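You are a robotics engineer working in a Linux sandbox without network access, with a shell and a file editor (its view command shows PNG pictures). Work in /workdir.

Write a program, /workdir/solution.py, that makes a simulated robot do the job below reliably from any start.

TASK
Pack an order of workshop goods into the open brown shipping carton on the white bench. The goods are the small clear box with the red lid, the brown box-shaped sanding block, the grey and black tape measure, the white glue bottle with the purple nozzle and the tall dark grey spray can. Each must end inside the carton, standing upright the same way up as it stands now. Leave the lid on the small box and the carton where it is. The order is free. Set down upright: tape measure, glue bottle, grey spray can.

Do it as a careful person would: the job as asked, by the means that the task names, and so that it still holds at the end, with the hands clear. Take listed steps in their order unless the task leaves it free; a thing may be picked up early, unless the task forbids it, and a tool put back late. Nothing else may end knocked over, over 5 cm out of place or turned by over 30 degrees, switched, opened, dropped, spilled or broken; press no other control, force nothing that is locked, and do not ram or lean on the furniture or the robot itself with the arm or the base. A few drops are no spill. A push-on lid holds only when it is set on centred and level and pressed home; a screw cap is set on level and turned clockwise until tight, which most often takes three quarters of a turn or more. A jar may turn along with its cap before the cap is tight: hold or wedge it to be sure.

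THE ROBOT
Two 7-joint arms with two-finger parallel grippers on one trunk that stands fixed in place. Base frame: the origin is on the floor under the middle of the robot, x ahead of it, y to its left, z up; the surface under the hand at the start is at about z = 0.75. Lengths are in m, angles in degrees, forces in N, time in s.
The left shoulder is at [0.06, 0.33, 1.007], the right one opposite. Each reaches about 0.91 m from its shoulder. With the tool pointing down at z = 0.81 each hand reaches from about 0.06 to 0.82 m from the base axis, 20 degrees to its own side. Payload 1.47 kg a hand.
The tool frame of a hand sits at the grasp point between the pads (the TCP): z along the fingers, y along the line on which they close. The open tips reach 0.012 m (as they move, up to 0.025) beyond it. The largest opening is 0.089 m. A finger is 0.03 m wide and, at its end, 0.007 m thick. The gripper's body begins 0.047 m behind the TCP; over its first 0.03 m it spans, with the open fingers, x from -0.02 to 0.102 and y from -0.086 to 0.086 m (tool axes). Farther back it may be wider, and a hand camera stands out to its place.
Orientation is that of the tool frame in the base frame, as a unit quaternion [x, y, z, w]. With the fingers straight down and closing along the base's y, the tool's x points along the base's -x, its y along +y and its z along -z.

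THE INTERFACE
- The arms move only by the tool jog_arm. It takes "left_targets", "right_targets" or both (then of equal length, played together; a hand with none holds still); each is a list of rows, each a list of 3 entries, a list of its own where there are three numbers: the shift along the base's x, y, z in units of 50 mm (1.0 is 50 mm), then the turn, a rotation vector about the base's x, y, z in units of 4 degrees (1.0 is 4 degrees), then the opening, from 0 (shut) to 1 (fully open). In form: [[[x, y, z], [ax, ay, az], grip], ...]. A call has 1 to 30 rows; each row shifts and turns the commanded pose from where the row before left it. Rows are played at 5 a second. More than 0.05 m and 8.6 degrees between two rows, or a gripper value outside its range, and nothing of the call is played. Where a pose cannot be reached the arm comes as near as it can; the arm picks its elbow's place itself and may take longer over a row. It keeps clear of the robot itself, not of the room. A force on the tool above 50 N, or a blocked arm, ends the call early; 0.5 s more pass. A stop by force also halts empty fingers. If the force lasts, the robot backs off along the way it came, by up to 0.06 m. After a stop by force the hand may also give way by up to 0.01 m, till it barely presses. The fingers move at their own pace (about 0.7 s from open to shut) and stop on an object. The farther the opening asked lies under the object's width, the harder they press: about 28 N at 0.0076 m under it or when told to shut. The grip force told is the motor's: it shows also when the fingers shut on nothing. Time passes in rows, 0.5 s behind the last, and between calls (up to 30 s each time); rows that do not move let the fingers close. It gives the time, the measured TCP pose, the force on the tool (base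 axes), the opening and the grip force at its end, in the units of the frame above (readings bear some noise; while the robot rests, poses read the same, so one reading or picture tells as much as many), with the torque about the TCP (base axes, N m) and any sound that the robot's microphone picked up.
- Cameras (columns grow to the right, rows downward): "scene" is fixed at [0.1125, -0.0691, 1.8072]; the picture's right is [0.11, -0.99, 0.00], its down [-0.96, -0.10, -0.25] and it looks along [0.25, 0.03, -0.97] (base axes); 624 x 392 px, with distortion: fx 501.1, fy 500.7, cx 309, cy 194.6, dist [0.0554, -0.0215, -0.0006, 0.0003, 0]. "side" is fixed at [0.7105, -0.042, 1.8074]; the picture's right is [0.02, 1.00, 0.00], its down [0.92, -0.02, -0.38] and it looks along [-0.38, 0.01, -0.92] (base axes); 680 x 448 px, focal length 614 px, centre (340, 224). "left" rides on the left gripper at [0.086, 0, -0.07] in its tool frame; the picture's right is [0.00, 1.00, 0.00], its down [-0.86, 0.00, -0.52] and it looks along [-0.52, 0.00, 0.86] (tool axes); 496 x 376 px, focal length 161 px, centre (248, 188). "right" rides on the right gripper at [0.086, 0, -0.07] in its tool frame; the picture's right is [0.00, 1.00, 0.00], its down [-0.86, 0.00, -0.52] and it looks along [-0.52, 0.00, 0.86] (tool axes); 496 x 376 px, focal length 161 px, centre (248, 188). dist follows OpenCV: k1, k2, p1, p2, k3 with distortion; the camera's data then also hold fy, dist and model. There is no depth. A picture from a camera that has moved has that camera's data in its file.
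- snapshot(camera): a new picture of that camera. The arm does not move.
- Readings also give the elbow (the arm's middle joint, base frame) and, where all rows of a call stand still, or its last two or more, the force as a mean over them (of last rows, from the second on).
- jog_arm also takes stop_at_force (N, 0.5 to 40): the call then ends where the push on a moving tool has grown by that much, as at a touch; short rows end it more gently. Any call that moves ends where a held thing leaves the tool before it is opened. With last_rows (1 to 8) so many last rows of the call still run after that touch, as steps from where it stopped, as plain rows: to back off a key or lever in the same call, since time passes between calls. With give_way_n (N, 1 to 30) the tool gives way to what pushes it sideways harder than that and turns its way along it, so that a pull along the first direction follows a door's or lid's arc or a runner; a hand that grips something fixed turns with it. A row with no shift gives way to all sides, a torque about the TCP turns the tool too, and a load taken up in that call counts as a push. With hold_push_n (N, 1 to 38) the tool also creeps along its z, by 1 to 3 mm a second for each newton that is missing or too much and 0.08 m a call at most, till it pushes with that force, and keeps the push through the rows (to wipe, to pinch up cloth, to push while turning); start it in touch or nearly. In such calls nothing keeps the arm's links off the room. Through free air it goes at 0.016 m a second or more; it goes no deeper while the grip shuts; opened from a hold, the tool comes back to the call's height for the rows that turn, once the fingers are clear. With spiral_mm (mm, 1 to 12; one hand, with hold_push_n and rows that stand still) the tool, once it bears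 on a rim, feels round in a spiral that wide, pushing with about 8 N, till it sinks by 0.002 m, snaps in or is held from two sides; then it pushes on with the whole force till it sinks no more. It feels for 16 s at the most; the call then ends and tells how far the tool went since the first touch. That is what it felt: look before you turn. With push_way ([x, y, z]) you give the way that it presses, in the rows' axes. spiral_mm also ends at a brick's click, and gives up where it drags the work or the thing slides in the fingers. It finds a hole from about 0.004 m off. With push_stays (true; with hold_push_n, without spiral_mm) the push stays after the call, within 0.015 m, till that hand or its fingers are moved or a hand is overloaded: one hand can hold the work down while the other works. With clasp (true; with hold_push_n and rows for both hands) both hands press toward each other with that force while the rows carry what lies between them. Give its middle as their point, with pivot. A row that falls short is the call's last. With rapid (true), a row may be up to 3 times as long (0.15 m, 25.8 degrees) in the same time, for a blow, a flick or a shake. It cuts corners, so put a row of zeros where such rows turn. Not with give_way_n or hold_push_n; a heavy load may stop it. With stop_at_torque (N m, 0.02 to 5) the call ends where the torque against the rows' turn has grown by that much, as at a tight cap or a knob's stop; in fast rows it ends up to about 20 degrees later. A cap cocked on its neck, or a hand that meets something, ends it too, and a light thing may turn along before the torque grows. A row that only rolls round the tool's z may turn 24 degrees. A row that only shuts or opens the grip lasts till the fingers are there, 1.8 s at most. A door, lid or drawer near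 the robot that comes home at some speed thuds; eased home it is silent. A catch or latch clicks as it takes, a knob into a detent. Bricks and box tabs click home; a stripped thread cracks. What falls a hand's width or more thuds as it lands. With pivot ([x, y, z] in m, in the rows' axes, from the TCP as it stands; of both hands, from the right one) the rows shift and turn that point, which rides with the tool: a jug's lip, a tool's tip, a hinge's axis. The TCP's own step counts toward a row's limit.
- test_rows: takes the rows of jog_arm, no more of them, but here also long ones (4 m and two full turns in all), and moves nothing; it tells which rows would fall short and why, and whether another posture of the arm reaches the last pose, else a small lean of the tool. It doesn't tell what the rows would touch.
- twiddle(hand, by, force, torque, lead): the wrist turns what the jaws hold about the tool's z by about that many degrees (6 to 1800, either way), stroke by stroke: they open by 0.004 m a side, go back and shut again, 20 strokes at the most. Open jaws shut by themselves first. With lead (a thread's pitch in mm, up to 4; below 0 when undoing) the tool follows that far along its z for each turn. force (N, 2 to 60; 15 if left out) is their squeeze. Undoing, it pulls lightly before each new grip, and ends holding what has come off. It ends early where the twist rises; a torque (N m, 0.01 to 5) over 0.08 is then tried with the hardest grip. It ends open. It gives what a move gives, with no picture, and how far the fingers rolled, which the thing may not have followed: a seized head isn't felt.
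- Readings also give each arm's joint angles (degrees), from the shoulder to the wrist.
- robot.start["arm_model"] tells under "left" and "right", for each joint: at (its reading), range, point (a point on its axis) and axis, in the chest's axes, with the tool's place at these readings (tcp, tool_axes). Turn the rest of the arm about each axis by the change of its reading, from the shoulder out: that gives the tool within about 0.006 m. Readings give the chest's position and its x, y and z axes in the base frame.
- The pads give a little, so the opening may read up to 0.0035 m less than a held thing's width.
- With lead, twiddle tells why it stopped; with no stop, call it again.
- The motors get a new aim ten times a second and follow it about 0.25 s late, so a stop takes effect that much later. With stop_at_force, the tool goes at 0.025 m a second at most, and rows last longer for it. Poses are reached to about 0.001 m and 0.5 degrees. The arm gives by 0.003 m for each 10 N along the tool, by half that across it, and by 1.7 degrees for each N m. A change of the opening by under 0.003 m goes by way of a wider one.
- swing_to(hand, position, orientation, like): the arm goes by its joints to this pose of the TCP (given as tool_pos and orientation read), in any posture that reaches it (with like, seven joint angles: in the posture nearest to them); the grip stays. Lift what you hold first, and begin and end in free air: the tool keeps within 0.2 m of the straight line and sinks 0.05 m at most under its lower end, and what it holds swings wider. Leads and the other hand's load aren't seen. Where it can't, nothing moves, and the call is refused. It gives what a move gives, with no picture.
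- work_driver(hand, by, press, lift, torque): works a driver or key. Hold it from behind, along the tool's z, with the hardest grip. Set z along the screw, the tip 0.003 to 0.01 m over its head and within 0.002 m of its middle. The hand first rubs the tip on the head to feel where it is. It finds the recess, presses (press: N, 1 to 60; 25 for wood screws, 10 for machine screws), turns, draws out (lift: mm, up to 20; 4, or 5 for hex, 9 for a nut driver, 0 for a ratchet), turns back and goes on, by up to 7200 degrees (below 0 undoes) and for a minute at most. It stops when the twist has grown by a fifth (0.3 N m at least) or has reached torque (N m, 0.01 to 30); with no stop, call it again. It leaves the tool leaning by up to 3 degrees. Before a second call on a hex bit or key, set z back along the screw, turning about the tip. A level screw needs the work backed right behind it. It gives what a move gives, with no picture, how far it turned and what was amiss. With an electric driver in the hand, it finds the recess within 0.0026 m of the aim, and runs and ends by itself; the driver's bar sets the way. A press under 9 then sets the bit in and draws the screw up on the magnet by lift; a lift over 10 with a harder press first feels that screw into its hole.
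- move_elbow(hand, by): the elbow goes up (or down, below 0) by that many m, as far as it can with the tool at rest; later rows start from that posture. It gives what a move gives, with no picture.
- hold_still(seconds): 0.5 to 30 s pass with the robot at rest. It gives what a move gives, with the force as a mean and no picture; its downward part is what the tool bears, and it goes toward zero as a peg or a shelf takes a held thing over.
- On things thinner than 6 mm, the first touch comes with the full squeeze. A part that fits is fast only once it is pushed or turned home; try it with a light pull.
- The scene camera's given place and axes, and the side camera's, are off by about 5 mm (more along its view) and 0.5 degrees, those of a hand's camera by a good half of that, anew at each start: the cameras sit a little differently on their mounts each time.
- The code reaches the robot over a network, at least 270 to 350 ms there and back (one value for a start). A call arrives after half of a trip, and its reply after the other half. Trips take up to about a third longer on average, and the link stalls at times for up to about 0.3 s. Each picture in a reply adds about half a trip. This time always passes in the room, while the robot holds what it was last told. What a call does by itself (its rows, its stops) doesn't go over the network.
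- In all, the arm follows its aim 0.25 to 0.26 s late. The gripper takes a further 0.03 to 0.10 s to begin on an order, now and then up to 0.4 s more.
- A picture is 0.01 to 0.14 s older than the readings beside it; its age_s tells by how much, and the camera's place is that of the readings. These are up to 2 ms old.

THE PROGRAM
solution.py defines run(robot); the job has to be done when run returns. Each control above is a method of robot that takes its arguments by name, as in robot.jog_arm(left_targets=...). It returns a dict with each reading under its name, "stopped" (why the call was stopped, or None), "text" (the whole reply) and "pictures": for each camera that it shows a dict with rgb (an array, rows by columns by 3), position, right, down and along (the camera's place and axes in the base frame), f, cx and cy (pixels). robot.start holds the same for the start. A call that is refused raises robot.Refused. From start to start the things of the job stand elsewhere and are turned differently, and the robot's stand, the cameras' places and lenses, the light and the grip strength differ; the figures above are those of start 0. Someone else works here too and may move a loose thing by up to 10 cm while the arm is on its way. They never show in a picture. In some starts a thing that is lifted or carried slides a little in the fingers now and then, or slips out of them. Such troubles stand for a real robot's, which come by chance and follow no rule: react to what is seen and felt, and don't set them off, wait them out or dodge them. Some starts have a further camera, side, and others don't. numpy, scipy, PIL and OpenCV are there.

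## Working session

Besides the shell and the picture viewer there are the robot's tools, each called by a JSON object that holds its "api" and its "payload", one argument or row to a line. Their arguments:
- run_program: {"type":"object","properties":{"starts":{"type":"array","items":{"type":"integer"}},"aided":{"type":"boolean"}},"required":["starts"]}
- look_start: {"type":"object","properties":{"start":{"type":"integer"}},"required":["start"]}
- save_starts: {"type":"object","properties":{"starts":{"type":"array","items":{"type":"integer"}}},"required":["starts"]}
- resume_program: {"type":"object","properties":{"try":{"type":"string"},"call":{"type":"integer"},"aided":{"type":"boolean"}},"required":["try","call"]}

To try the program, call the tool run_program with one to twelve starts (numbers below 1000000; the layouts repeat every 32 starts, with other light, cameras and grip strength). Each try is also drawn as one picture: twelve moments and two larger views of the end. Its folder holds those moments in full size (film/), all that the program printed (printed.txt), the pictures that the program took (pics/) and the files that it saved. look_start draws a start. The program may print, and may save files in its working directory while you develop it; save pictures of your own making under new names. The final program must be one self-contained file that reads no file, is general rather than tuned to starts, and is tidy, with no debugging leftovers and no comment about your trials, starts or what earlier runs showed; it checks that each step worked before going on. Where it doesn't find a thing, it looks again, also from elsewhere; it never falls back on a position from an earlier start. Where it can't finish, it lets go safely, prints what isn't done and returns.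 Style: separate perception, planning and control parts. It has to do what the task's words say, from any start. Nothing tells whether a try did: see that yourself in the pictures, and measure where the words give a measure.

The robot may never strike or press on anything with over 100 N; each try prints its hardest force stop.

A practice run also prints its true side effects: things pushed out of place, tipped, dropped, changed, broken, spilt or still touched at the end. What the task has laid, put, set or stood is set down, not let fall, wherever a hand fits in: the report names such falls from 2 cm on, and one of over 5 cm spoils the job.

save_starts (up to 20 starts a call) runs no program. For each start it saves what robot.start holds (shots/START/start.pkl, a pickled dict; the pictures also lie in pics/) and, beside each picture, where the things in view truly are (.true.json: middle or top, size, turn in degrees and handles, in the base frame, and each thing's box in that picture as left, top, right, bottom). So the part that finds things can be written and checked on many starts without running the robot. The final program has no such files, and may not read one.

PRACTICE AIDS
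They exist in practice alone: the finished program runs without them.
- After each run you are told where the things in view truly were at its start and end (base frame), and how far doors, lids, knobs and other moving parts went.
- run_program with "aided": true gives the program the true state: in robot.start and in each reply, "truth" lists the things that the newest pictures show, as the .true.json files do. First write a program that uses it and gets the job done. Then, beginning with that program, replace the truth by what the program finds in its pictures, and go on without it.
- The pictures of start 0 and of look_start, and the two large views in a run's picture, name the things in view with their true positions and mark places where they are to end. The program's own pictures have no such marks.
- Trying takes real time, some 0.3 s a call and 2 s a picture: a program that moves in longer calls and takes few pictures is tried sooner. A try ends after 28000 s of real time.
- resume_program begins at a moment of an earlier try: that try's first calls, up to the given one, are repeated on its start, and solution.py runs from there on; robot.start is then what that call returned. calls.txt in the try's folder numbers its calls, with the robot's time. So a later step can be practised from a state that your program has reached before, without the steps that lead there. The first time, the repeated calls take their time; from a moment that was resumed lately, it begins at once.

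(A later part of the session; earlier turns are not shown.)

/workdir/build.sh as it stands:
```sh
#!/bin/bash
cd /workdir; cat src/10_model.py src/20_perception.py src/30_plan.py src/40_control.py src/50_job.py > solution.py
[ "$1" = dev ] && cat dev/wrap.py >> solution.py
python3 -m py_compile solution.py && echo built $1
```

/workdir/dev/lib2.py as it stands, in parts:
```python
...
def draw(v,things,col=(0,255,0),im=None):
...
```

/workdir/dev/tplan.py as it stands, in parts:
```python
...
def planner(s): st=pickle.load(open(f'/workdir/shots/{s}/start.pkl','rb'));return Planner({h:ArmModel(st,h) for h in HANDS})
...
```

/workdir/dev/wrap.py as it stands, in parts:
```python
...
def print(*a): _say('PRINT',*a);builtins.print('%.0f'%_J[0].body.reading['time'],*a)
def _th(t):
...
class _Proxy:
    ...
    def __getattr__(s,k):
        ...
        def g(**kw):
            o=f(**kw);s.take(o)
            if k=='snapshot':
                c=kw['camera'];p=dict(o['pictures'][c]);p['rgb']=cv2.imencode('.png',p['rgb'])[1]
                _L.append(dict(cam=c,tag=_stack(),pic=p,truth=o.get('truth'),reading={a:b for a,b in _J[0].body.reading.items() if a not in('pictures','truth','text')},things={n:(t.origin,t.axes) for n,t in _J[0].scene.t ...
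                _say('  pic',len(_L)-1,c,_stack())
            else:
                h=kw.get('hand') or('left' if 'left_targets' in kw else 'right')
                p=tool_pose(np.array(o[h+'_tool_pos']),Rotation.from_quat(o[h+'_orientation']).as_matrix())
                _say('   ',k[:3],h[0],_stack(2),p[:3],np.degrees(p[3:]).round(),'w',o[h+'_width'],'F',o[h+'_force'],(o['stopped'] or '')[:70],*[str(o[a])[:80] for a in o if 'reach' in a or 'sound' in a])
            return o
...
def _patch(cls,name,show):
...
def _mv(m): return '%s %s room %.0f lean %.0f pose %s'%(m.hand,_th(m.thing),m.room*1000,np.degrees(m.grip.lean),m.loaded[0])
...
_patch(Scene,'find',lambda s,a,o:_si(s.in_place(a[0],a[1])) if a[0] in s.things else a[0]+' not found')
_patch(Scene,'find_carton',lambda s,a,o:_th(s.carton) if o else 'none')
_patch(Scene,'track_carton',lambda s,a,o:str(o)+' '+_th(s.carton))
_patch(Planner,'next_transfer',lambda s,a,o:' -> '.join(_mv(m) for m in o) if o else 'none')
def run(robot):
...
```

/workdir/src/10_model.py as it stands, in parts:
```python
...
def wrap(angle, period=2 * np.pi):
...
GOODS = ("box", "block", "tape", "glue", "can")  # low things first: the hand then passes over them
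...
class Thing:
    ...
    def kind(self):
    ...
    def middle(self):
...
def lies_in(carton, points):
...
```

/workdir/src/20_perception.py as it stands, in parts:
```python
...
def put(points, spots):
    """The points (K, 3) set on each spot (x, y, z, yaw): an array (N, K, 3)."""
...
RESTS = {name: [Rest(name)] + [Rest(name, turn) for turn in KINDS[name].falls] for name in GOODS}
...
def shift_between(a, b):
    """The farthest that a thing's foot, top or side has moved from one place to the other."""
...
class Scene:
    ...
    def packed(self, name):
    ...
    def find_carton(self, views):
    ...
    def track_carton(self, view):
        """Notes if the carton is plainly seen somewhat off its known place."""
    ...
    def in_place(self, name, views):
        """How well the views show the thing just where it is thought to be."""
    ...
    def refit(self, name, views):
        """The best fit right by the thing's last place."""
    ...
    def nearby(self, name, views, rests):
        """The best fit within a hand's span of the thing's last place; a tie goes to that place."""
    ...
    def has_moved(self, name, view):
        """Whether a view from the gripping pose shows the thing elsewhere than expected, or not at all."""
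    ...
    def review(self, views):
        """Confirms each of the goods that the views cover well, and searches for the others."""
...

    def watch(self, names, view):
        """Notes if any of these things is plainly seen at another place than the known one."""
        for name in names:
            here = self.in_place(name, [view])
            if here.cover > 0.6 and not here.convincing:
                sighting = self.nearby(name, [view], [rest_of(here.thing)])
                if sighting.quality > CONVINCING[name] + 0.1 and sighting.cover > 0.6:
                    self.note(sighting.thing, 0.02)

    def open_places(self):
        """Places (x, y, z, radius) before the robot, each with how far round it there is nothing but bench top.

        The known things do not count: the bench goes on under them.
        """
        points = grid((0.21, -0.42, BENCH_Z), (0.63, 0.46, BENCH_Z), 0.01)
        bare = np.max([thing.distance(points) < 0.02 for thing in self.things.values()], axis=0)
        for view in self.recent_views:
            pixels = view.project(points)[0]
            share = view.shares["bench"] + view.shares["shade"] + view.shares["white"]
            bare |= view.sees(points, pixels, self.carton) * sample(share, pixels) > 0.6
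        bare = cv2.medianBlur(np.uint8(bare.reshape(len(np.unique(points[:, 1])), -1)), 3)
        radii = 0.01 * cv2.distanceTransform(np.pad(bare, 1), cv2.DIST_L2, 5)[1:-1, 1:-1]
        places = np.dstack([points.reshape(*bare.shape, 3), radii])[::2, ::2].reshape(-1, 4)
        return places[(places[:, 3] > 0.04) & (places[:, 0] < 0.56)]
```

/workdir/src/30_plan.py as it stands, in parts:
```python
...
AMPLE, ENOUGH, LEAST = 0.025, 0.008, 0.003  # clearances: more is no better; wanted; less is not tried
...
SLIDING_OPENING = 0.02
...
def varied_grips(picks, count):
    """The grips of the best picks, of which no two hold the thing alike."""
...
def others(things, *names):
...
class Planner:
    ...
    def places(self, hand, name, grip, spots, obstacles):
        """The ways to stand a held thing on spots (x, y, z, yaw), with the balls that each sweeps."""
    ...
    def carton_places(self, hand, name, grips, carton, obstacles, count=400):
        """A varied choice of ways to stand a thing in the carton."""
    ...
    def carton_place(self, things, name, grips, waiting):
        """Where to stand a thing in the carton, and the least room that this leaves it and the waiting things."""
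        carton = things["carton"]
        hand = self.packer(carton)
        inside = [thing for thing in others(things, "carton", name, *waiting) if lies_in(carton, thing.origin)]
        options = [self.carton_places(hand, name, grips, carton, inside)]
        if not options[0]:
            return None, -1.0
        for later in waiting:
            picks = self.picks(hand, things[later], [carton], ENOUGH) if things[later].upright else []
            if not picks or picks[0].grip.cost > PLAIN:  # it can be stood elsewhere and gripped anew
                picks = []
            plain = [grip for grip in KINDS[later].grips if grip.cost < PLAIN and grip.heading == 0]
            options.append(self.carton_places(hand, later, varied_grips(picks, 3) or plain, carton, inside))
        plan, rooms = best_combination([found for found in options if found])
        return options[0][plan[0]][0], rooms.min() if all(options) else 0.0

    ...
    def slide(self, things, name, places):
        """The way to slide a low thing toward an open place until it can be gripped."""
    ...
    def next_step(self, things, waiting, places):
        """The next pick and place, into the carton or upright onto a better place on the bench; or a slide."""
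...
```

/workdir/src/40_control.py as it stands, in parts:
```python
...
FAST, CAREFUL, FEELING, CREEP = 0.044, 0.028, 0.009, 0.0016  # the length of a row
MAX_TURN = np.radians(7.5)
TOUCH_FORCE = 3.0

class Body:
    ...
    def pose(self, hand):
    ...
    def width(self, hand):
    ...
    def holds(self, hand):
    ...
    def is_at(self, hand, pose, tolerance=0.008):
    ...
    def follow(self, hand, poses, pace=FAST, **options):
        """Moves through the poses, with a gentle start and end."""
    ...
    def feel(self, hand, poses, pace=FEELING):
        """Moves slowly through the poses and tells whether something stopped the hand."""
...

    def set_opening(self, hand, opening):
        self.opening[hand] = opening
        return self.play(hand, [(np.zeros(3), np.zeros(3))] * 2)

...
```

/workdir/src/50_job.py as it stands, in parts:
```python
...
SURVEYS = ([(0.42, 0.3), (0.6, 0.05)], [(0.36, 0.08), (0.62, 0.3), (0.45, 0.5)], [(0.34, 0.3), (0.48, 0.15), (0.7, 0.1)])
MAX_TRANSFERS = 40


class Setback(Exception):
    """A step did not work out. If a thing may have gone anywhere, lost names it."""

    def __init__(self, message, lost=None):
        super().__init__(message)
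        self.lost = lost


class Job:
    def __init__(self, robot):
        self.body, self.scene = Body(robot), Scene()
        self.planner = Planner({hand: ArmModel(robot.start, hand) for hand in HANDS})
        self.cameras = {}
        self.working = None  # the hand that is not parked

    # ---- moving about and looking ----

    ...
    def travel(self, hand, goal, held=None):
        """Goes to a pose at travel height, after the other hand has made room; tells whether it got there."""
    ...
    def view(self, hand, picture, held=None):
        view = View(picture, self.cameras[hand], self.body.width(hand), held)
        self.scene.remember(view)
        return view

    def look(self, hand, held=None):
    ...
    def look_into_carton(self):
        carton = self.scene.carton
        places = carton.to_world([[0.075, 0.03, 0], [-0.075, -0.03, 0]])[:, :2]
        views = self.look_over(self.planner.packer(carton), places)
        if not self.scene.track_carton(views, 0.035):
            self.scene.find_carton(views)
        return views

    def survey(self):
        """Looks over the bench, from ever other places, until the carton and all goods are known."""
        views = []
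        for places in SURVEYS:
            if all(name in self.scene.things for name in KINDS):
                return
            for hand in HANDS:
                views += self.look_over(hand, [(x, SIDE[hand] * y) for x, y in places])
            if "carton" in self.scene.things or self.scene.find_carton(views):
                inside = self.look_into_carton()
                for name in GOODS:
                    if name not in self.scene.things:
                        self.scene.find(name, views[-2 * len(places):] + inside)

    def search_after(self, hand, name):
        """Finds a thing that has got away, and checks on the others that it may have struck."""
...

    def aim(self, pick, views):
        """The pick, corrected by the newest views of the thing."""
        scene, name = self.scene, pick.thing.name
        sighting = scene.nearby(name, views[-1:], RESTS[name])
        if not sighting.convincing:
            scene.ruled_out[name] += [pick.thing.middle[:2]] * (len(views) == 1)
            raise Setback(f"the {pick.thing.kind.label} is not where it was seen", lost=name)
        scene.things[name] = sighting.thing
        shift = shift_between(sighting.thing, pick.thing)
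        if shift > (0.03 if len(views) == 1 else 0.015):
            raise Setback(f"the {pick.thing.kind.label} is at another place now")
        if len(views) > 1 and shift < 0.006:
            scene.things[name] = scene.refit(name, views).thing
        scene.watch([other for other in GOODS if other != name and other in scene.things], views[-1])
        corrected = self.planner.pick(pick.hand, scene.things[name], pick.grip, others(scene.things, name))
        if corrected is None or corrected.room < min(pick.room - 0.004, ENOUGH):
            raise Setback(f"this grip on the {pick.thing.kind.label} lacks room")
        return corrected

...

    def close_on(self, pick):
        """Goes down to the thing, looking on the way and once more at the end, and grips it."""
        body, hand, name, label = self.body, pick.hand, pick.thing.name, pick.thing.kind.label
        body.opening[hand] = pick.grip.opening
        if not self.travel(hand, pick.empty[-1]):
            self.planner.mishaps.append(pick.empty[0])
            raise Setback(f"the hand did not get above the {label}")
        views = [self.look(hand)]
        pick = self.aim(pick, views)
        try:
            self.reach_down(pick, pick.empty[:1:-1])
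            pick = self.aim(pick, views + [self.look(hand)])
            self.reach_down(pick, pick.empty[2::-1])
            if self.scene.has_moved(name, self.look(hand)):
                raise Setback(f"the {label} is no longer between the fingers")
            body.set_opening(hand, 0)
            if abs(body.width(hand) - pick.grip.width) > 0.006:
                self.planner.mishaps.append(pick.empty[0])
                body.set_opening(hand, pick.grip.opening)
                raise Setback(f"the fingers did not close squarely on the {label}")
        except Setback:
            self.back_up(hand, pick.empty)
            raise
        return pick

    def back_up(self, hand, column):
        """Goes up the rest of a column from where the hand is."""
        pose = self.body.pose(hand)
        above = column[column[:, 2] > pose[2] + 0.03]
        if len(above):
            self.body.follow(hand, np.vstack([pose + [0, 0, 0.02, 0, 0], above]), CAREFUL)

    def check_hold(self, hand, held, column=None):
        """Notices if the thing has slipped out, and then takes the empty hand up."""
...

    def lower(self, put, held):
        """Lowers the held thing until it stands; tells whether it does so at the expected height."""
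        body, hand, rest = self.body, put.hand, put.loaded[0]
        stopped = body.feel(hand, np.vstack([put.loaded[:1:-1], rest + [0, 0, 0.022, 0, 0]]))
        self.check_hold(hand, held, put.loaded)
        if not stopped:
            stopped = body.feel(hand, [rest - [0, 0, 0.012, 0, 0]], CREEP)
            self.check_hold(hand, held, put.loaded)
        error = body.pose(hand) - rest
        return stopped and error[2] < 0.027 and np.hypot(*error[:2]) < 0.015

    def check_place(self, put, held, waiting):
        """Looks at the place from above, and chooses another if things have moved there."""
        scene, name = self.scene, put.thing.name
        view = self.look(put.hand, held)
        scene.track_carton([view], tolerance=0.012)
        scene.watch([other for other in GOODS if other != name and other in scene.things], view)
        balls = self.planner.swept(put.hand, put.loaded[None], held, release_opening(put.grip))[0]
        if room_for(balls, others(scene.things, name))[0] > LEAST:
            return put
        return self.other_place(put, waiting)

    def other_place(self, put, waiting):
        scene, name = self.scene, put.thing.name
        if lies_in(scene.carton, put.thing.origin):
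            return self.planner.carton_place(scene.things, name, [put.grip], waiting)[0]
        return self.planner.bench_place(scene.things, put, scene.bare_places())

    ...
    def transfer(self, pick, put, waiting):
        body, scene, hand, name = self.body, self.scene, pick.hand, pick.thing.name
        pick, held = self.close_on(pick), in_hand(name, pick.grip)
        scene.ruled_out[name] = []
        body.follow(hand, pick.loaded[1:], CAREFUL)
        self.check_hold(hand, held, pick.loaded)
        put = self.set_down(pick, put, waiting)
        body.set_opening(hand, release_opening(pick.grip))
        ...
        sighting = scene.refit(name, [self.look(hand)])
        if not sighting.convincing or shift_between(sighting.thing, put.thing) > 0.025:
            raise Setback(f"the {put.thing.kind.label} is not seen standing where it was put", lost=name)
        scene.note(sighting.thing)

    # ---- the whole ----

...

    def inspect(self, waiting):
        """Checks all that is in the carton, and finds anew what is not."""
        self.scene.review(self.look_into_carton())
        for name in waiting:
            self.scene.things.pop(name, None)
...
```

```bash
cd /workdir && python3 - <<'EOF'
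p='src/50_job.py';s=open(p).read()
s=s.replace("MAX_TRANSFERS = 40","MAX_STEPS = 12  # for each of the goods")
s=s.replace('''        self.working = None  # the hand that is not parked
''','''        self.working = None  # the hand that is not parked
        self.steps = {name: 0 for name in GOODS}
''')
s=s.replace("self.body.width(hand), held)\n","self.body.width(hand), held, self.scene.things.get(\"carton\"))\n")
s=s.replace('''        if not self.scene.track_carton(views, 0.035):
            self.scene.find_carton(views)
''','''        self.scene.find_carton(views)
''')
s=s.replace('''            if "carton" in self.scene.things or self.scene.find_carton(views):
''','''            if "carton" not in self.scene.things:
                self.scene.find_carton(views)
            if "carton" in self.scene.things:
''')
s=s.replace("scene.track_carton([view], tolerance=0.012)","scene.track_carton(view)").replace("bare_places","open_places")
old=s[s.index('    def aim('):s.index('    def close_on(')]
new='''    def hover(self, hand, thing, column):
        """Goes to the top of a column and makes sure that the thing is still about where it was; returns the view."""
        if not self.travel(hand, column[-1]):
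            self.planner.mishaps.append(column[0])
            raise Setback(f"the hand did not get above the {thing.kind.label}")
        view = self.look(hand)
        self.scene.watch(thing.name, view)
        self.locate(thing, view, 0.03)
        return view

    def locate(self, thing, view, tolerance):
        sighting = self.scene.nearby(thing.name, [view], RESTS[thing.name])
        if not sighting.convincing:
            self.scene.rule_out(thing)
            raise Setback(f"the {thing.kind.label} is not where it was seen", lost=thing.name)
        self.scene.things[thing.name] = sighting.thing
        if shift_between(sighting.thing, thing) > tolerance:
            raise Setback(f"the {thing.kind.label} is at another place now")

    def aim(self, pick):
        """The pick, corrected to the thing's newest place."""
        things, name = self.scene.things, pick.thing.name
        corrected = self.planner.pick(pick.hand, things[name], pick.grip, others(things, name))
        if corrected is None or corrected.room < min(pick.room - 0.004, ENOUGH):
            raise Setback(f"this grip on the {pick.thing.kind.label} lacks room")
        return corrected

    def reach_down(self, pick, poses):
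        if self.body.feel(pick.hand, poses) or not self.body.is_at(pick.hand, poses[-1]):
            raise Setback(f"the hand was stopped on its way to the {pick.thing.kind.label}", mishap=pick.empty[0])

'''
s=s.replace(old,new)
old=s[s.index('    def close_on('):s.index('    def back_up(')]
new='''    def close_on(self, pick):
        """Goes down to the thing, looking on the way and once more at the end, and grips it."""
        body, scene, hand, name, label = self.body, self.scene, pick.hand, pick.thing.name, pick.thing.kind.label
        body.opening[hand] = pick.grip.opening
        high = self.hover(hand, pick.thing, pick.empty)
        pick = self.aim(pick)
        try:
            self.reach_down(pick, pick.empty[:1:-1])
            low = self.look(hand)
            self.locate(pick.thing, low, 0.015)
            if shift_between(scene.things[name], pick.thing) < 0.006:
                scene.things[name] = scene.refit(name, [high, low]).thing
            pick = self.aim(pick)
            self.reach_down(pick, pick.empty[2::-1])
            if scene.has_moved(name, self.look(hand)):
                raise Setback(f"the {label} is no longer between the fingers", mishap=pick.empty[0])
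            body.set_opening(hand, 0)
            if abs(body.width(hand) - pick.grip.width) > 0.006:
                body.set_opening(hand, pick.grip.opening)
                raise Setback(f"the fingers did not close squarely on the {label}", mishap=pick.empty[0])
        except Setback:
            self.back_up(hand, pick.empty)
            raise
        return pick

'''
s=s.replace(old,new)
s=s.replace('''            self.planner.mishaps.append(column[0])
            raise Setback(f"the hand did not get above the {thing.kind.label}")''','''            raise Setback(f"the hand did not get above the {thing.kind.label}", mishap=column[0])''')
old=s[s.index('class Setback'):s.index('class Job')]
new='''class Setback(Exception):
    """A step did not work out. lost names a thing that may have gone anywhere; mishap is a pose to avoid."""

    def __init__(self, message, lost=None, mishap=None):
        super().__init__(message)
        self.lost, self.mishap = lost, mishap


'''
s=s.replace(old,new)
old=s[s.index('    def lower('):s.index('    def check_place(')]
new='''    def touch_down(self, hand, column):
        """Goes down a column until hand or load touches; tells whether that is at about the column's foot."""
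        body, loaded = self.body, self.body.holds(hand)
        stopped = body.feel(hand, np.vstack([column[:1:-1], column[0] + [0, 0, 0.022, 0, 0]]))
        if not stopped and body.holds(hand) == loaded:
            stopped = body.feel(hand, [column[0] - [0, 0, 0.012, 0, 0]], CREEP)
        error = body.pose(hand) - column[0]
        return stopped and error[2] < 0.027 and np.hypot(*error[:2]) < 0.015

    def lower(self, put, held):
        """Lowers the held thing; tells whether it stands on its place."""
        stands = self.touch_down(put.hand, put.loaded)
        self.check_hold(put.hand, held, put.loaded)
        return stands

'''
s=s.replace(old,new)
s=s.replace("scene.watch([other for other in GOODS if other != name and other in scene.things], view)","scene.watch(name, view)")
s=s.replace("        scene.ruled_out[name] = []\n","        scene.ruled_out[name].clear()\n")
s=s.replace("if not sighting.convincing or shift_between(sighting.thing, put.thing) > 0.025:","if not sighting.plausible or shift_between(sighting.thing, put.thing) > 0.025:")
old=s[s.index('    # ---- the whole ----'):s.index('    def inspect(')]
new='''    def slide(self, slide):
        """Sets the fingertips on a thing and draws it along with them."""
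        body, scene, hand, thing = self.body, self.scene, slide.hand, slide.thing
        body.opening[hand] = SLIDING_OPENING
        self.hover(hand, thing, slide.first)
        if shift_between(scene.things[thing.name], thing) > 0.01:
            return
        if not self.touch_down(hand, slide.first):
            self.back_up(hand, slide.first)
            raise Setback(f"the fingertips missed the {thing.kind.label}", mishap=slide.first[0])
        body.draw(hand, body.pose(hand) + slide.last[0] - slide.first[0])
        self.back_up(hand, slide.last)
        self.locate(thing, self.look(hand), np.inf)
        if shift_between(scene.things[thing.name], thing) < 0.01:
            raise Setback(f"the {thing.kind.label} did not follow the fingertips", mishap=slide.first[0])

    # ---- the whole ----

    def waiting(self):
        return [name for name in GOODS
                if name in self.scene.things and not self.scene.packed(name) and self.steps[name] < MAX_STEPS]

    def take(self, step, waiting):
        """Takes a planned step, and after a setback finds out how things stand."""
        first = step if isinstance(step, Slide) else step[0]
        self.steps[first.thing.name] += 1
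        try:
            if isinstance(step, Slide):
                self.slide(step)
            else:
                self.transfer(*step, [name for name in waiting if name != first.thing.name])
        except Setback as setback:
            print(f"Looking again: {setback}.")
            if setback.mishap is not None:
                self.planner.mishaps.append(setback.mishap)
            if setback.lost:
                self.search_after(first.hand, setback.lost)

    def pack(self):
        """Takes step after step until even a fresh look at everything leaves none to take."""
        fresh_look = False
        while True:
            waiting = self.waiting()
            step = self.planner.next_step(self.scene.things, waiting, self.scene.open_places())
            if step:
                self.take(step, waiting)
            elif fresh_look:
                return
            else:
                self.inspect(waiting)
            fresh_look = not step

'''
s=s.replace(old,new);open(p,'w').write(s)

p='src/40_control.py';s=open(p).read()
s=s.replace("TOUCH_FORCE = 3.0","TOUCH_FORCE, SLIDING_FORCE = 3.0, 5.0")
s=s.replace('''    def set_opening(''','''    def draw(self, hand, pose):
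        """Moves slowly to a pose while pressing lightly downward."""
        self.follow(hand, [pose], FEELING / 2, hold_push_n=SLIDING_FORCE, push_way=[0.0, 0.0, -1.0], stop_at_force=15.0)

    def set_opening(''');open(p,'w').write(s)

p='src/20_perception.py';s=open(p).read()
old=s[s.index('    def watch(self'):s.index('            here = self.in_place(name, [view])\n            if here.cover > 0.6')]
new='''    def rule_out(self, thing):
        self.ruled_out[thing.name].append(thing.middle[:2])

    def watch(self, but, view):
        """Notes if any of the goods but one is plainly seen at another place than the known one."""
        for name in self.things.keys() - {but, "carton"}:
'''
s=s.replace(old,new);open(p,'w').write(s)

p='src/30_plan.py';s=open(p).read()
s=s.replace('''        inside = [thing for thing in others(things, "carton", name, *waiting) if lies_in(carton, thing.origin)]
        options = [self.carton_places(hand, name, grips, carton, inside)]''','''        inside = {other: things[other] for other in things.keys() - {"carton"} if lies_in(carton, things[other].middle)}
        options = [self.carton_places(hand, name, grips, carton, others(inside, name))]''')
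s=s.replace("options.append(self.carton_places(hand, later, varied_grips(picks, 3) or plain, carton, inside))","options.append(self.carton_places(hand, later, varied_grips(picks, 3) or plain, carton,\n                                              others(inside, name, *waiting)))")
open(p,'w').write(s)

p='dev/wrap.py';s=open(p).read()
s=s.replace("_patch(Planner,'next_transfer',lambda s,a,o:' -> '.join(_mv(m) for m in o) if o else 'none')","_patch(Planner,'next_step',lambda s,a,o:'none' if not o else 'SLIDE %s %s %s %s'%(o.hand,_th(o.thing),o.first[0],o.last[0]) if isinstance(o,Slide) else ' -> '.join(_mv(m) for m in o))")
s=s.replace("lambda s,a,o:_th(s.carton) if o else 'none'","lambda s,a,o:_th(s.carton) if 'carton' in s.things else 'none'").replace("lambda s,a,o:str(o)+' '+_th(s.carton)","lambda s,a,o:_th(s.carton)")
s=s.replace("            o=f(**kw);s.take(o)\n","            _N[0]+=1\n            if _N[0]>_MAX: raise RuntimeError('call limit')\n            o=f(**kw);s.take(o)\n").replace("_T={};","_N=[0];_MAX=230;_T={};")
open(p,'w').write(s)
EOF
./build.sh dev && python3 dev/tplan.py 21
```

```text
built dev
21 box(25,10,0°) SLIDE block [-0.047  0.009] lean -17 block(23,18,0°) tape(25,16,0°) glue(25,15,15°) can(25,24,30°) 18s
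```

```bash
cd /workdir && python3 - <<'EOF'
p='src/50_job.py';s=open(p).read()
s=s.replace('''        self.scene.review(self.look_into_carton())
        for name in waiting:''','''        for places in self.scene.ruled_out.values():
            places.clear()
        self.scene.review(self.look_into_carton())
        for name in waiting:''');open(p,'w').write(s)
EOF
./build.sh dev
```

```text
built dev
```

{"api": "run_program", "payload": {
  "starts": [21,24,25,4,3,11,26,20],
  "aided": true
}}

```text
start 21: the program ran to its end; ended at 391 s after 109 calls; force stops 0; side effects: none; picture: runs/015_start21/film.png
truly, at the start (base frame, m): peg box middle [0.35, -0.34, 0.78], turned -90.0 degrees; carton top [0.62, -0.151, 0.756], turned -90.0 degrees; sanding block middle [0.417, -0.069, 0.765], turned 77.0 degrees; tape measure middle [0.482, 0.121, 0.783], turned -122.0 degrees; glue bottle middle [0.382, 0.072, 0.837], turned -24.0 degrees; grey primer can middle [0.38, 0.373, 0.857], turned -104.0 degrees; open cardboard box middle [0.617, -0.154, 0.86], turned -90.0 degrees; lid middle [0.35, -0.34, 0.809], turned -90.0 degrees; measuring jug middle [0.685, 0.24, 0.822], turned -30.0 degrees; long coir sheet middle [0.425, -0.529, 0.751], its own corners [[0.226, -0.464, 0.751], [0.228, -0.564, 0.751], [0.622, -0.626, 0.751], [0.629, -0.446, 0.751]], 100% lying open; pale coir ply middle [0.415, -0.529, 0.752], its own corners [[0.246, -0.465, 0.752], [0.249, -0.564, 0.752], [0.582, -0.626, 0.752], [0.587, -0.443, 0.752]], 100% lying open; tiny coir wisp middle [0.266, -0.448, 0.754]; latex dish middle [0.7, 0.066, 0.775], turned -90.0 degrees
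truly, at the end (base frame, m): peg box middle [0.664, -0.091, 0.786], turned 75.0 degrees; sanding block middle [0.574, -0.241, 0.771], turned -150.0 degrees; tape measure middle [0.563, -0.069, 0.789], turned 150.0 degrees; glue bottle middle [0.554, -0.154, 0.843], turned -42.0 degrees; grey primer can middle [0.683, -0.229, 0.863], turned 151.0 degrees; narrow coir offcut middle [0.305, -0.682, 0.753], its own corners [[0.263, -0.677, 0.753], [0.275, -0.709, 0.753], [0.343, -0.685, 0.753], [0.339, -0.658, 0.753]], 100% lying open; pointed coir offcut middle [0.267, -0.682, 0.751], its own corners [[0.189, -0.684, 0.751], [0.189, -0.69, 0.751], [0.347, -0.683, 0.751], [0.342, -0.654, 0.751]], 100% lying open; pale coir ply middle [0.415, -0.529, 0.752], its own corners [[0.246, -0.465, 0.752], [0.249, -0.564, 0.752], [0.582, -0.626, 0.752], [0.587, -0.443, 0.752]], 100% lying open; tiny coir wisp middle [0.266, -0.448, 0.754]; long coir sheet middle [0.425, -0.529, 0.751], its own corners [[0.226, -0.464, 0.751], [0.228, -0.564, 0.751], [0.622, -0.626, 0.751], [0.629, -0.446, 0.751]], 100% lying open; coir fluff middle [0.237, -0.783, 0.758]; shaggy coir mat middle [0.367, -0.768, 0.751], its own corners [[0.171, -0.732, 0.748], [0.178, -0.805, 0.749], [0.558, -0.811, 0.752], [0.563, -0.726, 0.752]], 100% lying open
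391 All goods stand in the carton.

start 24: the program ran to its end; ended at 337 s after 98 calls; force stops 0; side effects: none; picture: runs/015_start24/film.png
truly, at the start (base frame, m): peg box middle [0.35, -0.34, 0.78], turned -90.0 degrees; carton top [0.62, -0.151, 0.756], turned -90.0 degrees; sanding block middle [0.385, -0.189, 0.765], turned 22.0 degrees; tape measure middle [0.432, -0.053, 0.783], turned -94.0 degrees; glue bottle middle [0.46, 0.339, 0.837], turned -113.0 degrees; grey primer can middle [0.317, 0.284, 0.858], turned 16.0 degrees; narrow coir offcut middle [0.305, -0.682, 0.753], its own corners [[0.263, -0.677, 0.753], [0.275, -0.709, 0.753], [0.343, -0.685, 0.753], [0.339, -0.658, 0.753]], 100% lying open; pointed coir offcut middle [0.267, -0.682, 0.751], its own corners [[0.189, -0.684, 0.751], [0.189, -0.69, 0.751], [0.347, -0.683, 0.751], [0.342, -0.654, 0.751]], 100% lying open; shaggy coir mat middle [0.367, -0.768, 0.751], its own corners [[0.171, -0.732, 0.748], [0.179, -0.805, 0.749], [0.558, -0.811, 0.752], [0.563, -0.726, 0.752]], 100% lying open; pale coir ply middle [0.415, -0.529, 0.752], its own corners [[0.246, -0.465, 0.752], [0.249, -0.564, 0.752], [0.582, -0.626, 0.752], [0.587, -0.443, 0.752]], 100% lying open; long coir sheet middle [0.425, -0.529, 0.751], its own corners [[0.226, -0.464, 0.751], [0.228, -0.564, 0.751], [0.622, -0.626, 0.751], [0.629, -0.446, 0.751]], 100% lying open; coir fluff middle [0.237, -0.783, 0.758]; tiny coir wisp middle [0.266, -0.448, 0.754]; lid middle [0.35, -0.34, 0.809], turned -90.0 degrees; fine coir wisp middle [0.61, -0.69, 0.754]; measuring jug middle [0.685, 0.24, 0.822], turned -30.0 degrees
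truly, at the end (base frame, m): peg box middle [0.581, -0.09, 0.786], turned -76.0 degrees; carton top [0.62, -0.151, 0.756], turned -90.0 degrees; sanding block middle [0.632, -0.241, 0.771], turned -76.0 degrees; tape measure middle [0.691, -0.203, 0.789], turned -90.0 degrees; glue bottle middle [0.689, -0.09, 0.843], turned -169.0 degrees; grey primer can middle [0.549, -0.229, 0.863], turned -170.0 degrees; narrow coir offcut middle [0.305, -0.682, 0.753], its own corners [[0.263, -0.677, 0.753], [0.275, -0.709, 0.753], [0.343, -0.685, 0.753], [0.339, -0.658, 0.753]], 100% lying open; pointed coir offcut middle [0.267, -0.682, 0.751], its own corners [[0.189, -0.684, 0.751], [0.189, -0.69, 0.751], [0.347, -0.683, 0.751], [0.342, -0.654, 0.751]], 100% lying open; pale coir ply middle [0.415, -0.529, 0.752], its own corners [[0.246, -0.465, 0.752], [0.249, -0.564, 0.752], [0.582, -0.626, 0.752], [0.587, -0.443, 0.752]], 100% lying open; tiny coir wisp middle [0.266, -0.448, 0.754]; long coir sheet middle [0.425, -0.529, 0.751], its own corners [[0.226, -0.464, 0.751], [0.228, -0.564, 0.751], [0.622, -0.626, 0.751], [0.629, -0.446, 0.751]], 100% lying open; coir fluff middle [0.237, -0.783, 0.758]; shaggy coir mat middle [0.367, -0.768, 0.751], its own corners [[0.171, -0.732, 0.748], [0.179, -0.805, 0.749], [0.558, -0.811, 0.752], [0.563, -0.726, 0.752]], 100% lying open
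337 All goods stand in the carton.

start 25: the program ran to its end; ended at 614 s after 173 calls; force stops 0; side effects: none; picture: runs/015_start25/film.png
truly, at the start (base frame, m): peg box middle [0.3, -0.29, 0.78], turned -90.0 degrees; carton top [0.57, -0.101, 0.756], turned -90.0 degrees; sanding block middle [0.358, -0.1, 0.765], turned 82.0 degrees; tape measure middle [0.264, -0.126, 0.783], turned 106.0 degrees; glue bottle middle [0.441, 0.334, 0.837], turned -56.0 degrees; grey primer can middle [0.321, 0.339, 0.857], turned 127.0 degrees; open cardboard box middle [0.567, -0.103, 0.86], turned -90.0 degrees; measuring jug middle [0.635, 0.29, 0.822], turned -30.0 degrees; lid middle [0.3, -0.29, 0.809], turned -90.0 degrees; latex dish middle [0.65, 0.116, 0.775], turned -90.0 degrees; long coir sheet middle [0.375, -0.479, 0.751], its own corners [[0.176, -0.414, 0.751], [0.178, -0.514, 0.751], [0.572, -0.576, 0.751], [0.579, -0.396, 0.751]], 100% lying open; pale coir ply middle [0.365, -0.479, 0.752], its own corners [[0.196, -0.415, 0.752], [0.199, -0.514, 0.752], [0.532, -0.576, 0.752], [0.537, -0.393, 0.752]], 100% lying open; fine coir wisp middle [0.56, -0.64, 0.754]
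truly, at the end (base frame, m): peg box middle [0.526, -0.05, 0.786], turned -75.0 degrees; carton top [0.57, -0.101, 0.756], turned -90.0 degrees; sanding block middle [0.599, -0.187, 0.771], turned 120.0 degrees; tape measure middle [0.512, -0.2, 0.789], turned -134.0 degrees; glue bottle middle [0.622, -0.02, 0.843], turned -123.0 degrees; grey primer can middle [0.641, -0.1, 0.863], turned 42.0 degrees; narrow coir offcut middle [0.255, -0.632, 0.753], its own corners [[0.213, -0.627, 0.753], [0.225, -0.659, 0.753], [0.293, -0.635, 0.753], [0.289, -0.608, 0.753]], 100% lying open; pointed coir offcut middle [0.217, -0.632, 0.751], its own corners [[0.139, -0.634, 0.751], [0.139, -0.64, 0.751], [0.297, -0.633, 0.751], [0.292, -0.604, 0.751]], 100% lying open; shaggy coir mat middle [0.317, -0.718, 0.751], its own corners [[0.121, -0.682, 0.748], [0.129, -0.755, 0.749], [0.508, -0.761, 0.752], [0.513, -0.676, 0.752]], 100% lying open; pale coir ply middle [0.365, -0.479, 0.752], its own corners [[0.196, -0.415, 0.752], [0.199, -0.514, 0.752], [0.532, -0.576, 0.752], [0.537, -0.393, 0.752]], 100% lying open; long coir sheet middle [0.375, -0.479, 0.751], its own corners [[0.176, -0.414, 0.751], [0.178, -0.514, 0.751], [0.572, -0.576, 0.751], [0.579, -0.396, 0.751]], 100% lying open; coir fluff middle [0.187, -0.733, 0.758]
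237 Looking again: the hand was stopped on its way to the sanding block.
253 Looking again: the hand was stopped on its way to the sanding block.
264 Looking again: the hand was stopped on its way to the sanding block.
280 Looking again: the hand was stopped on its way to the sanding block.
478 Looking again: the glue bottle slipped out of the fingers.
614 All goods stand in the carton.

start 4: the program ran to its end; ended at 423 s after 120 calls; force stops 0; side effects: none; picture: runs/015_start4/film.png
truly, at the start (base frame, m): peg box middle [0.35, -0.29, 0.78], turned -90.0 degrees; carton top [0.62, -0.101, 0.756], turned -90.0 degrees; sanding block middle [0.357, -0.081, 0.765], turned 35.0 degrees; tape measure middle [0.542, 0.134, 0.783], turned 39.0 degrees; glue bottle middle [0.434, 0.436, 0.837], turned 135.0 degrees; grey primer can middle [0.382, 0.025, 0.857], turned -133.0 degrees; open cardboard box middle [0.617, -0.104, 0.86], turned -90.0 degrees; lid middle [0.35, -0.29, 0.809], turned -90.0 degrees; measuring jug middle [0.685, 0.29, 0.822], turned -30.0 degrees; tiny coir wisp middle [0.266, -0.398, 0.754]; latex dish middle [0.7, 0.116, 0.775], turned -90.0 degrees; pale coir ply middle [0.415, -0.479, 0.752], its own corners [[0.246, -0.415, 0.752], [0.249, -0.514, 0.752], [0.582, -0.576, 0.752], [0.587, -0.393, 0.752]], 100% lying open; long coir sheet middle [0.425, -0.479, 0.751], its own corners [[0.226, -0.414, 0.751], [0.228, -0.514, 0.751], [0.622, -0.576, 0.751], [0.629, -0.396, 0.751]], 100% lying open
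truly, at the end (base frame, m): carton top [0.62, -0.101, 0.756], turned -90.0 degrees; sanding block middle [0.649, -0.198, 0.771], turned -56.0 degrees; tape measure middle [0.583, -0.206, 0.789], turned -45.0 degrees; glue bottle middle [0.687, -0.026, 0.843], turned -12.0 degrees; grey primer can middle [0.693, -0.108, 0.863], turned 92.0 degrees; narrow coir offcut middle [0.305, -0.632, 0.753], its own corners [[0.263, -0.627, 0.753], [0.275, -0.659, 0.753], [0.343, -0.635, 0.753], [0.339, -0.608, 0.753]], 100% lying open; pointed coir offcut middle [0.267, -0.632, 0.751], its own corners [[0.189, -0.634, 0.751], [0.189, -0.64, 0.751], [0.347, -0.633, 0.751], [0.342, -0.604, 0.751]], 100% lying open; coir fluff middle [0.237, -0.733, 0.758]; shaggy coir mat middle [0.367, -0.718, 0.751], its own corners [[0.171, -0.682, 0.748], [0.178, -0.755, 0.749], [0.558, -0.761, 0.752], [0.563, -0.676, 0.752]], 100% lying open; pale coir ply middle [0.415, -0.479, 0.752], its own corners [[0.246, -0.415, 0.752], [0.249, -0.514, 0.752], [0.582, -0.576, 0.752], [0.587, -0.393, 0.752]], 100% lying open; long coir sheet middle [0.425, -0.479, 0.751], its own corners [[0.226, -0.414, 0.751], [0.228, -0.514, 0.751], [0.622, -0.576, 0.751], [0.629, -0.396, 0.751]], 100% lying open; tiny coir wisp middle [0.266, -0.398, 0.754]
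226 Looking again: this grip on the glue bottle lacks room.
423 All goods stand in the carton.

start 3: the program ran to its end; ended at 441 s after 123 calls; force stops 0; side effects: none; picture: runs/015_start3/film.png
truly, at the start (base frame, m): peg box middle [0.35, -0.29, 0.78], turned -90.0 degrees; carton top [0.677, -0.204, 0.756], turned -170.0 degrees; sanding block middle [0.388, -0.109, 0.765], turned 86.0 degrees; tape measure middle [0.532, 0.094, 0.783], turned -74.0 degrees; glue bottle middle [0.527, 0.432, 0.837], turned -106.0 degrees; grey primer can middle [0.377, 0.065, 0.857], turned -29.0 degrees; open cardboard box middle [0.674, -0.202, 0.86], turned -170.0 degrees; lid middle [0.35, -0.29, 0.809], turned -90.0 degrees; long coir sheet middle [0.425, -0.479, 0.751], its own corners [[0.226, -0.414, 0.751], [0.228, -0.514, 0.751], [0.622, -0.576, 0.751], [0.629, -0.396, 0.751]], 100% lying open; pale coir ply middle [0.415, -0.479, 0.752], its own corners [[0.246, -0.415, 0.752], [0.249, -0.514, 0.752], [0.582, -0.576, 0.752], [0.587, -0.393, 0.752]], 100% lying open; latex dish middle [0.7, 0.115, 0.775], turned -90.0 degrees; measuring jug middle [0.685, 0.29, 0.822], turned -30.0 degrees; fine coir wisp middle [0.61, -0.64, 0.754]; tiny coir wisp middle [0.266, -0.398, 0.754]
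truly, at the end (base frame, m): carton top [0.677, -0.204, 0.756], turned -170.0 degrees; sanding block middle [0.61, -0.257, 0.771], turned 35.0 degrees; tape measure middle [0.586, -0.173, 0.789], turned 130.0 degrees; glue bottle middle [0.781, -0.233, 0.843], turned 52.0 degrees; grey primer can middle [0.704, -0.277, 0.863], turned 86.0 degrees; narrow coir offcut middle [0.305, -0.632, 0.753], its own corners [[0.263, -0.627, 0.753], [0.275, -0.659, 0.753], [0.343, -0.635, 0.753], [0.339, -0.608, 0.753]], 100% lying open; pointed coir offcut middle [0.267, -0.632, 0.751], its own corners [[0.189, -0.634, 0.751], [0.189, -0.64, 0.751], [0.347, -0.633, 0.751], [0.342, -0.604, 0.751]], 100% lying open; coir fluff middle [0.237, -0.733, 0.758]; shaggy coir mat middle [0.367, -0.718, 0.751], its own corners [[0.171, -0.682, 0.748], [0.179, -0.755, 0.749], [0.558, -0.761, 0.752], [0.563, -0.676, 0.752]], 100% lying open; pale coir ply middle [0.415, -0.479, 0.752], its own corners [[0.246, -0.415, 0.752], [0.249, -0.514, 0.752], [0.582, -0.576, 0.752], [0.587, -0.393, 0.752]], 100% lying open; long coir sheet middle [0.425, -0.479, 0.751], its own corners [[0.226, -0.414, 0.751], [0.228, -0.514, 0.751], [0.622, -0.576, 0.751], [0.629, -0.396, 0.751]], 100% lying open; tiny coir wisp middle [0.266, -0.398, 0.754]
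235 Looking again: this grip on the glue bottle lacks room.
441 All goods stand in the carton.

start 11: the program ran to its end; ended at 365 s after 102 calls; force stops 0; side effects: none; picture: runs/015_start11/film.png
truly, at the start (base frame, m): peg box middle [0.35, -0.39, 0.78], turned -90.0 degrees; carton top [0.694, -0.227, 0.756], turned -4.0 degrees; sanding block middle [0.33, -0.204, 0.765], turned 179.0 degrees; tape measure middle [0.349, -0.11, 0.783], turned 167.0 degrees; glue bottle middle [0.551, 0.039, 0.837], turned 48.0 degrees; grey primer can middle [0.426, 0.044, 0.857], turned -86.0 degrees; lid middle [0.35, -0.39, 0.809], turned -90.0 degrees; measuring jug middle [0.685, 0.19, 0.822], turned -30.0 degrees; latex dish middle [0.7, 0.015, 0.775], turned -90.0 degrees; open cardboard box middle [0.696, -0.23, 0.86], turned -4.0 degrees; tiny coir wisp middle [0.266, -0.498, 0.754]
truly, at the end (base frame, m): peg box middle [0.744, -0.264, 0.786], turned 160.0 degrees; carton top [0.694, -0.227, 0.756], turned -4.0 degrees; sanding block middle [0.608, -0.191, 0.771], turned -35.0 degrees; tape measure middle [0.591, -0.279, 0.789], turned -140.0 degrees; glue bottle middle [0.781, -0.18, 0.843], turned -24.0 degrees; grey primer can middle [0.685, -0.151, 0.863], turned -135.0 degrees; tiny coir wisp middle [0.266, -0.498, 0.754]; narrow coir offcut middle [0.305, -0.732, 0.753], its own corners [[0.263, -0.727, 0.753], [0.275, -0.759, 0.753], [0.343, -0.735, 0.753], [0.339, -0.708, 0.753]], 100% lying open; pale coir ply middle [0.415, -0.579, 0.752], its own corners [[0.246, -0.515, 0.752], [0.249, -0.614, 0.752], [0.582, -0.676, 0.752], [0.587, -0.493, 0.752]], 100% lying open; pointed coir offcut middle [0.267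, -0.732, 0.751], its own corners [[0.189, -0.734, 0.751], [0.189, -0.74, 0.751], [0.347, -0.733, 0.751], [0.342, -0.704, 0.751]], 100% lying open; long coir sheet middle [0.425, -0.579, 0.751], its own corners [[0.226, -0.514, 0.751], [0.228, -0.614, 0.751], [0.622, -0.676, 0.751], [0.629, -0.496, 0.751]], 100% lying open
365 All goods stand in the carton.

start 26: the program ran to its end; ended at 356 s after 101 calls; force stops 0; side effects: none; picture: runs/015_start26/film.png
truly, at the start (base frame, m): peg box middle [0.35, -0.34, 0.78], turned -90.0 degrees; carton top [0.686, -0.279, 0.756], turned -179.0 degrees; sanding block middle [0.434, -0.17, 0.765], turned -70.0 degrees; tape measure middle [0.383, -0.013, 0.783], turned 86.0 degrees; glue bottle middle [0.331, 0.222, 0.837], turned -3.0 degrees; grey primer can middle [0.451, 0.052, 0.857], turned 85.0 degrees; lid middle [0.35, -0.34, 0.809], turned -90.0 degrees; open cardboard box middle [0.684, -0.276, 0.86], turned -179.0 degrees; tiny coir wisp middle [0.266, -0.448, 0.754]; measuring jug middle [0.685, 0.24, 0.822], turned -30.0 degrees; latex dish middle [0.7, 0.065, 0.775], turned -90.0 degrees; pale coir ply middle [0.415, -0.529, 0.752], its own corners [[0.246, -0.465, 0.752], [0.249, -0.564, 0.752], [0.582, -0.626, 0.752], [0.587, -0.443, 0.752]], 100% lying open; long coir sheet middle [0.425, -0.529, 0.751], its own corners [[0.226, -0.464, 0.751], [0.228, -0.564, 0.751], [0.622, -0.626, 0.751], [0.629, -0.446, 0.751]], 100% lying open
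truly, at the end (base frame, m): peg box middle [0.746, -0.23, 0.786], turned 17.0 degrees; carton top [0.686, -0.279, 0.756], turned -179.0 degrees; sanding block middle [0.615, -0.332, 0.771], turned -148.0 degrees; tape measure middle [0.585, -0.25, 0.789], turned 137.0 degrees; glue bottle middle [0.783, -0.313, 0.843], turned -176.0 degrees; grey primer can middle [0.718, -0.353, 0.863], turned 176.0 degrees; narrow coir offcut middle [0.305, -0.682, 0.753], its own corners [[0.263, -0.677, 0.753], [0.275, -0.709, 0.753], [0.343, -0.685, 0.753], [0.339, -0.658, 0.753]], 100% lying open; pointed coir offcut middle [0.267, -0.682, 0.751], its own corners [[0.189, -0.684, 0.751], [0.189, -0.69, 0.751], [0.347, -0.683, 0.751], [0.342, -0.654, 0.751]], 100% lying open; tiny coir wisp middle [0.266, -0.448, 0.754]; pale coir ply middle [0.415, -0.529, 0.752], its own corners [[0.246, -0.465, 0.752], [0.249, -0.564, 0.752], [0.582, -0.626, 0.752], [0.587, -0.443, 0.752]], 100% lying open; long coir sheet middle [0.425, -0.529, 0.751], its own corners [[0.226, -0.464, 0.751], [0.228, -0.564, 0.751], [0.622, -0.626, 0.751], [0.629, -0.446, 0.751]], 100% lying open; coir fluff middle [0.237, -0.783, 0.758]; shaggy coir mat middle [0.367, -0.768, 0.751], its own corners [[0.171, -0.732, 0.748], [0.178, -0.805, 0.749], [0.558, -0.811, 0.752], [0.563, -0.726, 0.752]], 100% lying open
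356 All goods stand in the carton.

start 20: the program ran to its end; ended at 483 s after 147 calls; force stops 0; side effects: none; picture: runs/015_start20/film.png
truly, at the start (base frame, m): peg box middle [0.35, -0.34, 0.78], turned -90.0 degrees; carton top [0.72, -0.254, 0.756], turned 9.0 degrees; sanding block middle [0.477, 0.027, 0.765], turned 165.0 degrees; tape measure middle [0.478, 0.114, 0.783], turned 180.0 degrees; glue bottle middle [0.465, 0.179, 0.837], turned -8.0 degrees; grey primer can middle [0.458, 0.301, 0.857], turned 167.0 degrees; lid middle [0.35, -0.34, 0.809], turned -90.0 degrees; open cardboard box middle [0.722, -0.256, 0.86], turned 9.0 degrees; long coir sheet middle [0.425, -0.529, 0.751], its own corners [[0.226, -0.464, 0.751], [0.228, -0.564, 0.751], [0.622, -0.626, 0.751], [0.629, -0.446, 0.751]], 100% lying open; pale coir ply middle [0.415, -0.529, 0.752], its own corners [[0.246, -0.465, 0.752], [0.249, -0.564, 0.752], [0.582, -0.626, 0.752], [0.587, -0.443, 0.752]], 100% lying open; tiny coir wisp middle [0.266, -0.448, 0.754]; measuring jug middle [0.685, 0.24, 0.822], turned -30.0 degrees; latex dish middle [0.7, 0.065, 0.775], turned -90.0 degrees
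truly, at the end (base frame, m): peg box middle [0.779, -0.296, 0.786], turned -6.0 degrees; carton top [0.72, -0.254, 0.756], turned 9.0 degrees; sanding block middle [0.637, -0.217, 0.771], turned -50.0 degrees; tape measure middle [0.708, -0.186, 0.789], turned 162.0 degrees; glue bottle middle [0.808, -0.196, 0.843], turned -63.0 degrees; grey primer can middle [0.652, -0.319, 0.863], turned 72.0 degrees; narrow coir offcut middle [0.305, -0.682, 0.753], its own corners [[0.263, -0.677, 0.753], [0.275, -0.709, 0.753], [0.343, -0.685, 0.753], [0.339, -0.658, 0.753]], 100% lying open; pointed coir offcut middle [0.267, -0.682, 0.751], its own corners [[0.189, -0.684, 0.751], [0.189, -0.69, 0.751], [0.347, -0.683, 0.751], [0.342, -0.654, 0.751]], 100% lying open; tiny coir wisp middle [0.266, -0.448, 0.754]; pale coir ply middle [0.415, -0.529, 0.752], its own corners [[0.246, -0.465, 0.752], [0.249, -0.564, 0.752], [0.582, -0.626, 0.752], [0.587, -0.443, 0.752]], 100% lying open; long coir sheet middle [0.425, -0.529, 0.751], its own corners [[0.226, -0.464, 0.751], [0.228, -0.564, 0.751], [0.622, -0.626, 0.751], [0.629, -0.446, 0.751]], 100% lying open; coir fluff middle [0.237, -0.783, 0.758]; shaggy coir mat middle [0.367, -0.768, 0.751], its own corners [[0.171, -0.732, 0.748], [0.179, -0.805, 0.749], [0.558, -0.811, 0.752], [0.563, -0.726, 0.752]], 100% lying open
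142 Looking again: the hand was stopped on its way to the sanding block.
151 Looking again: the sanding block is at another place now.
218 Looking again: the tape measure is not where it was seen.
277 Looking again: the tape measure is at another place now.
282 Looking again: the tape measure is not where it was seen.
312 Looking again: the tape measure is at another place now.
419 Looking again: this grip on the spray can lacks room.
483 All goods stand in the carton.
```

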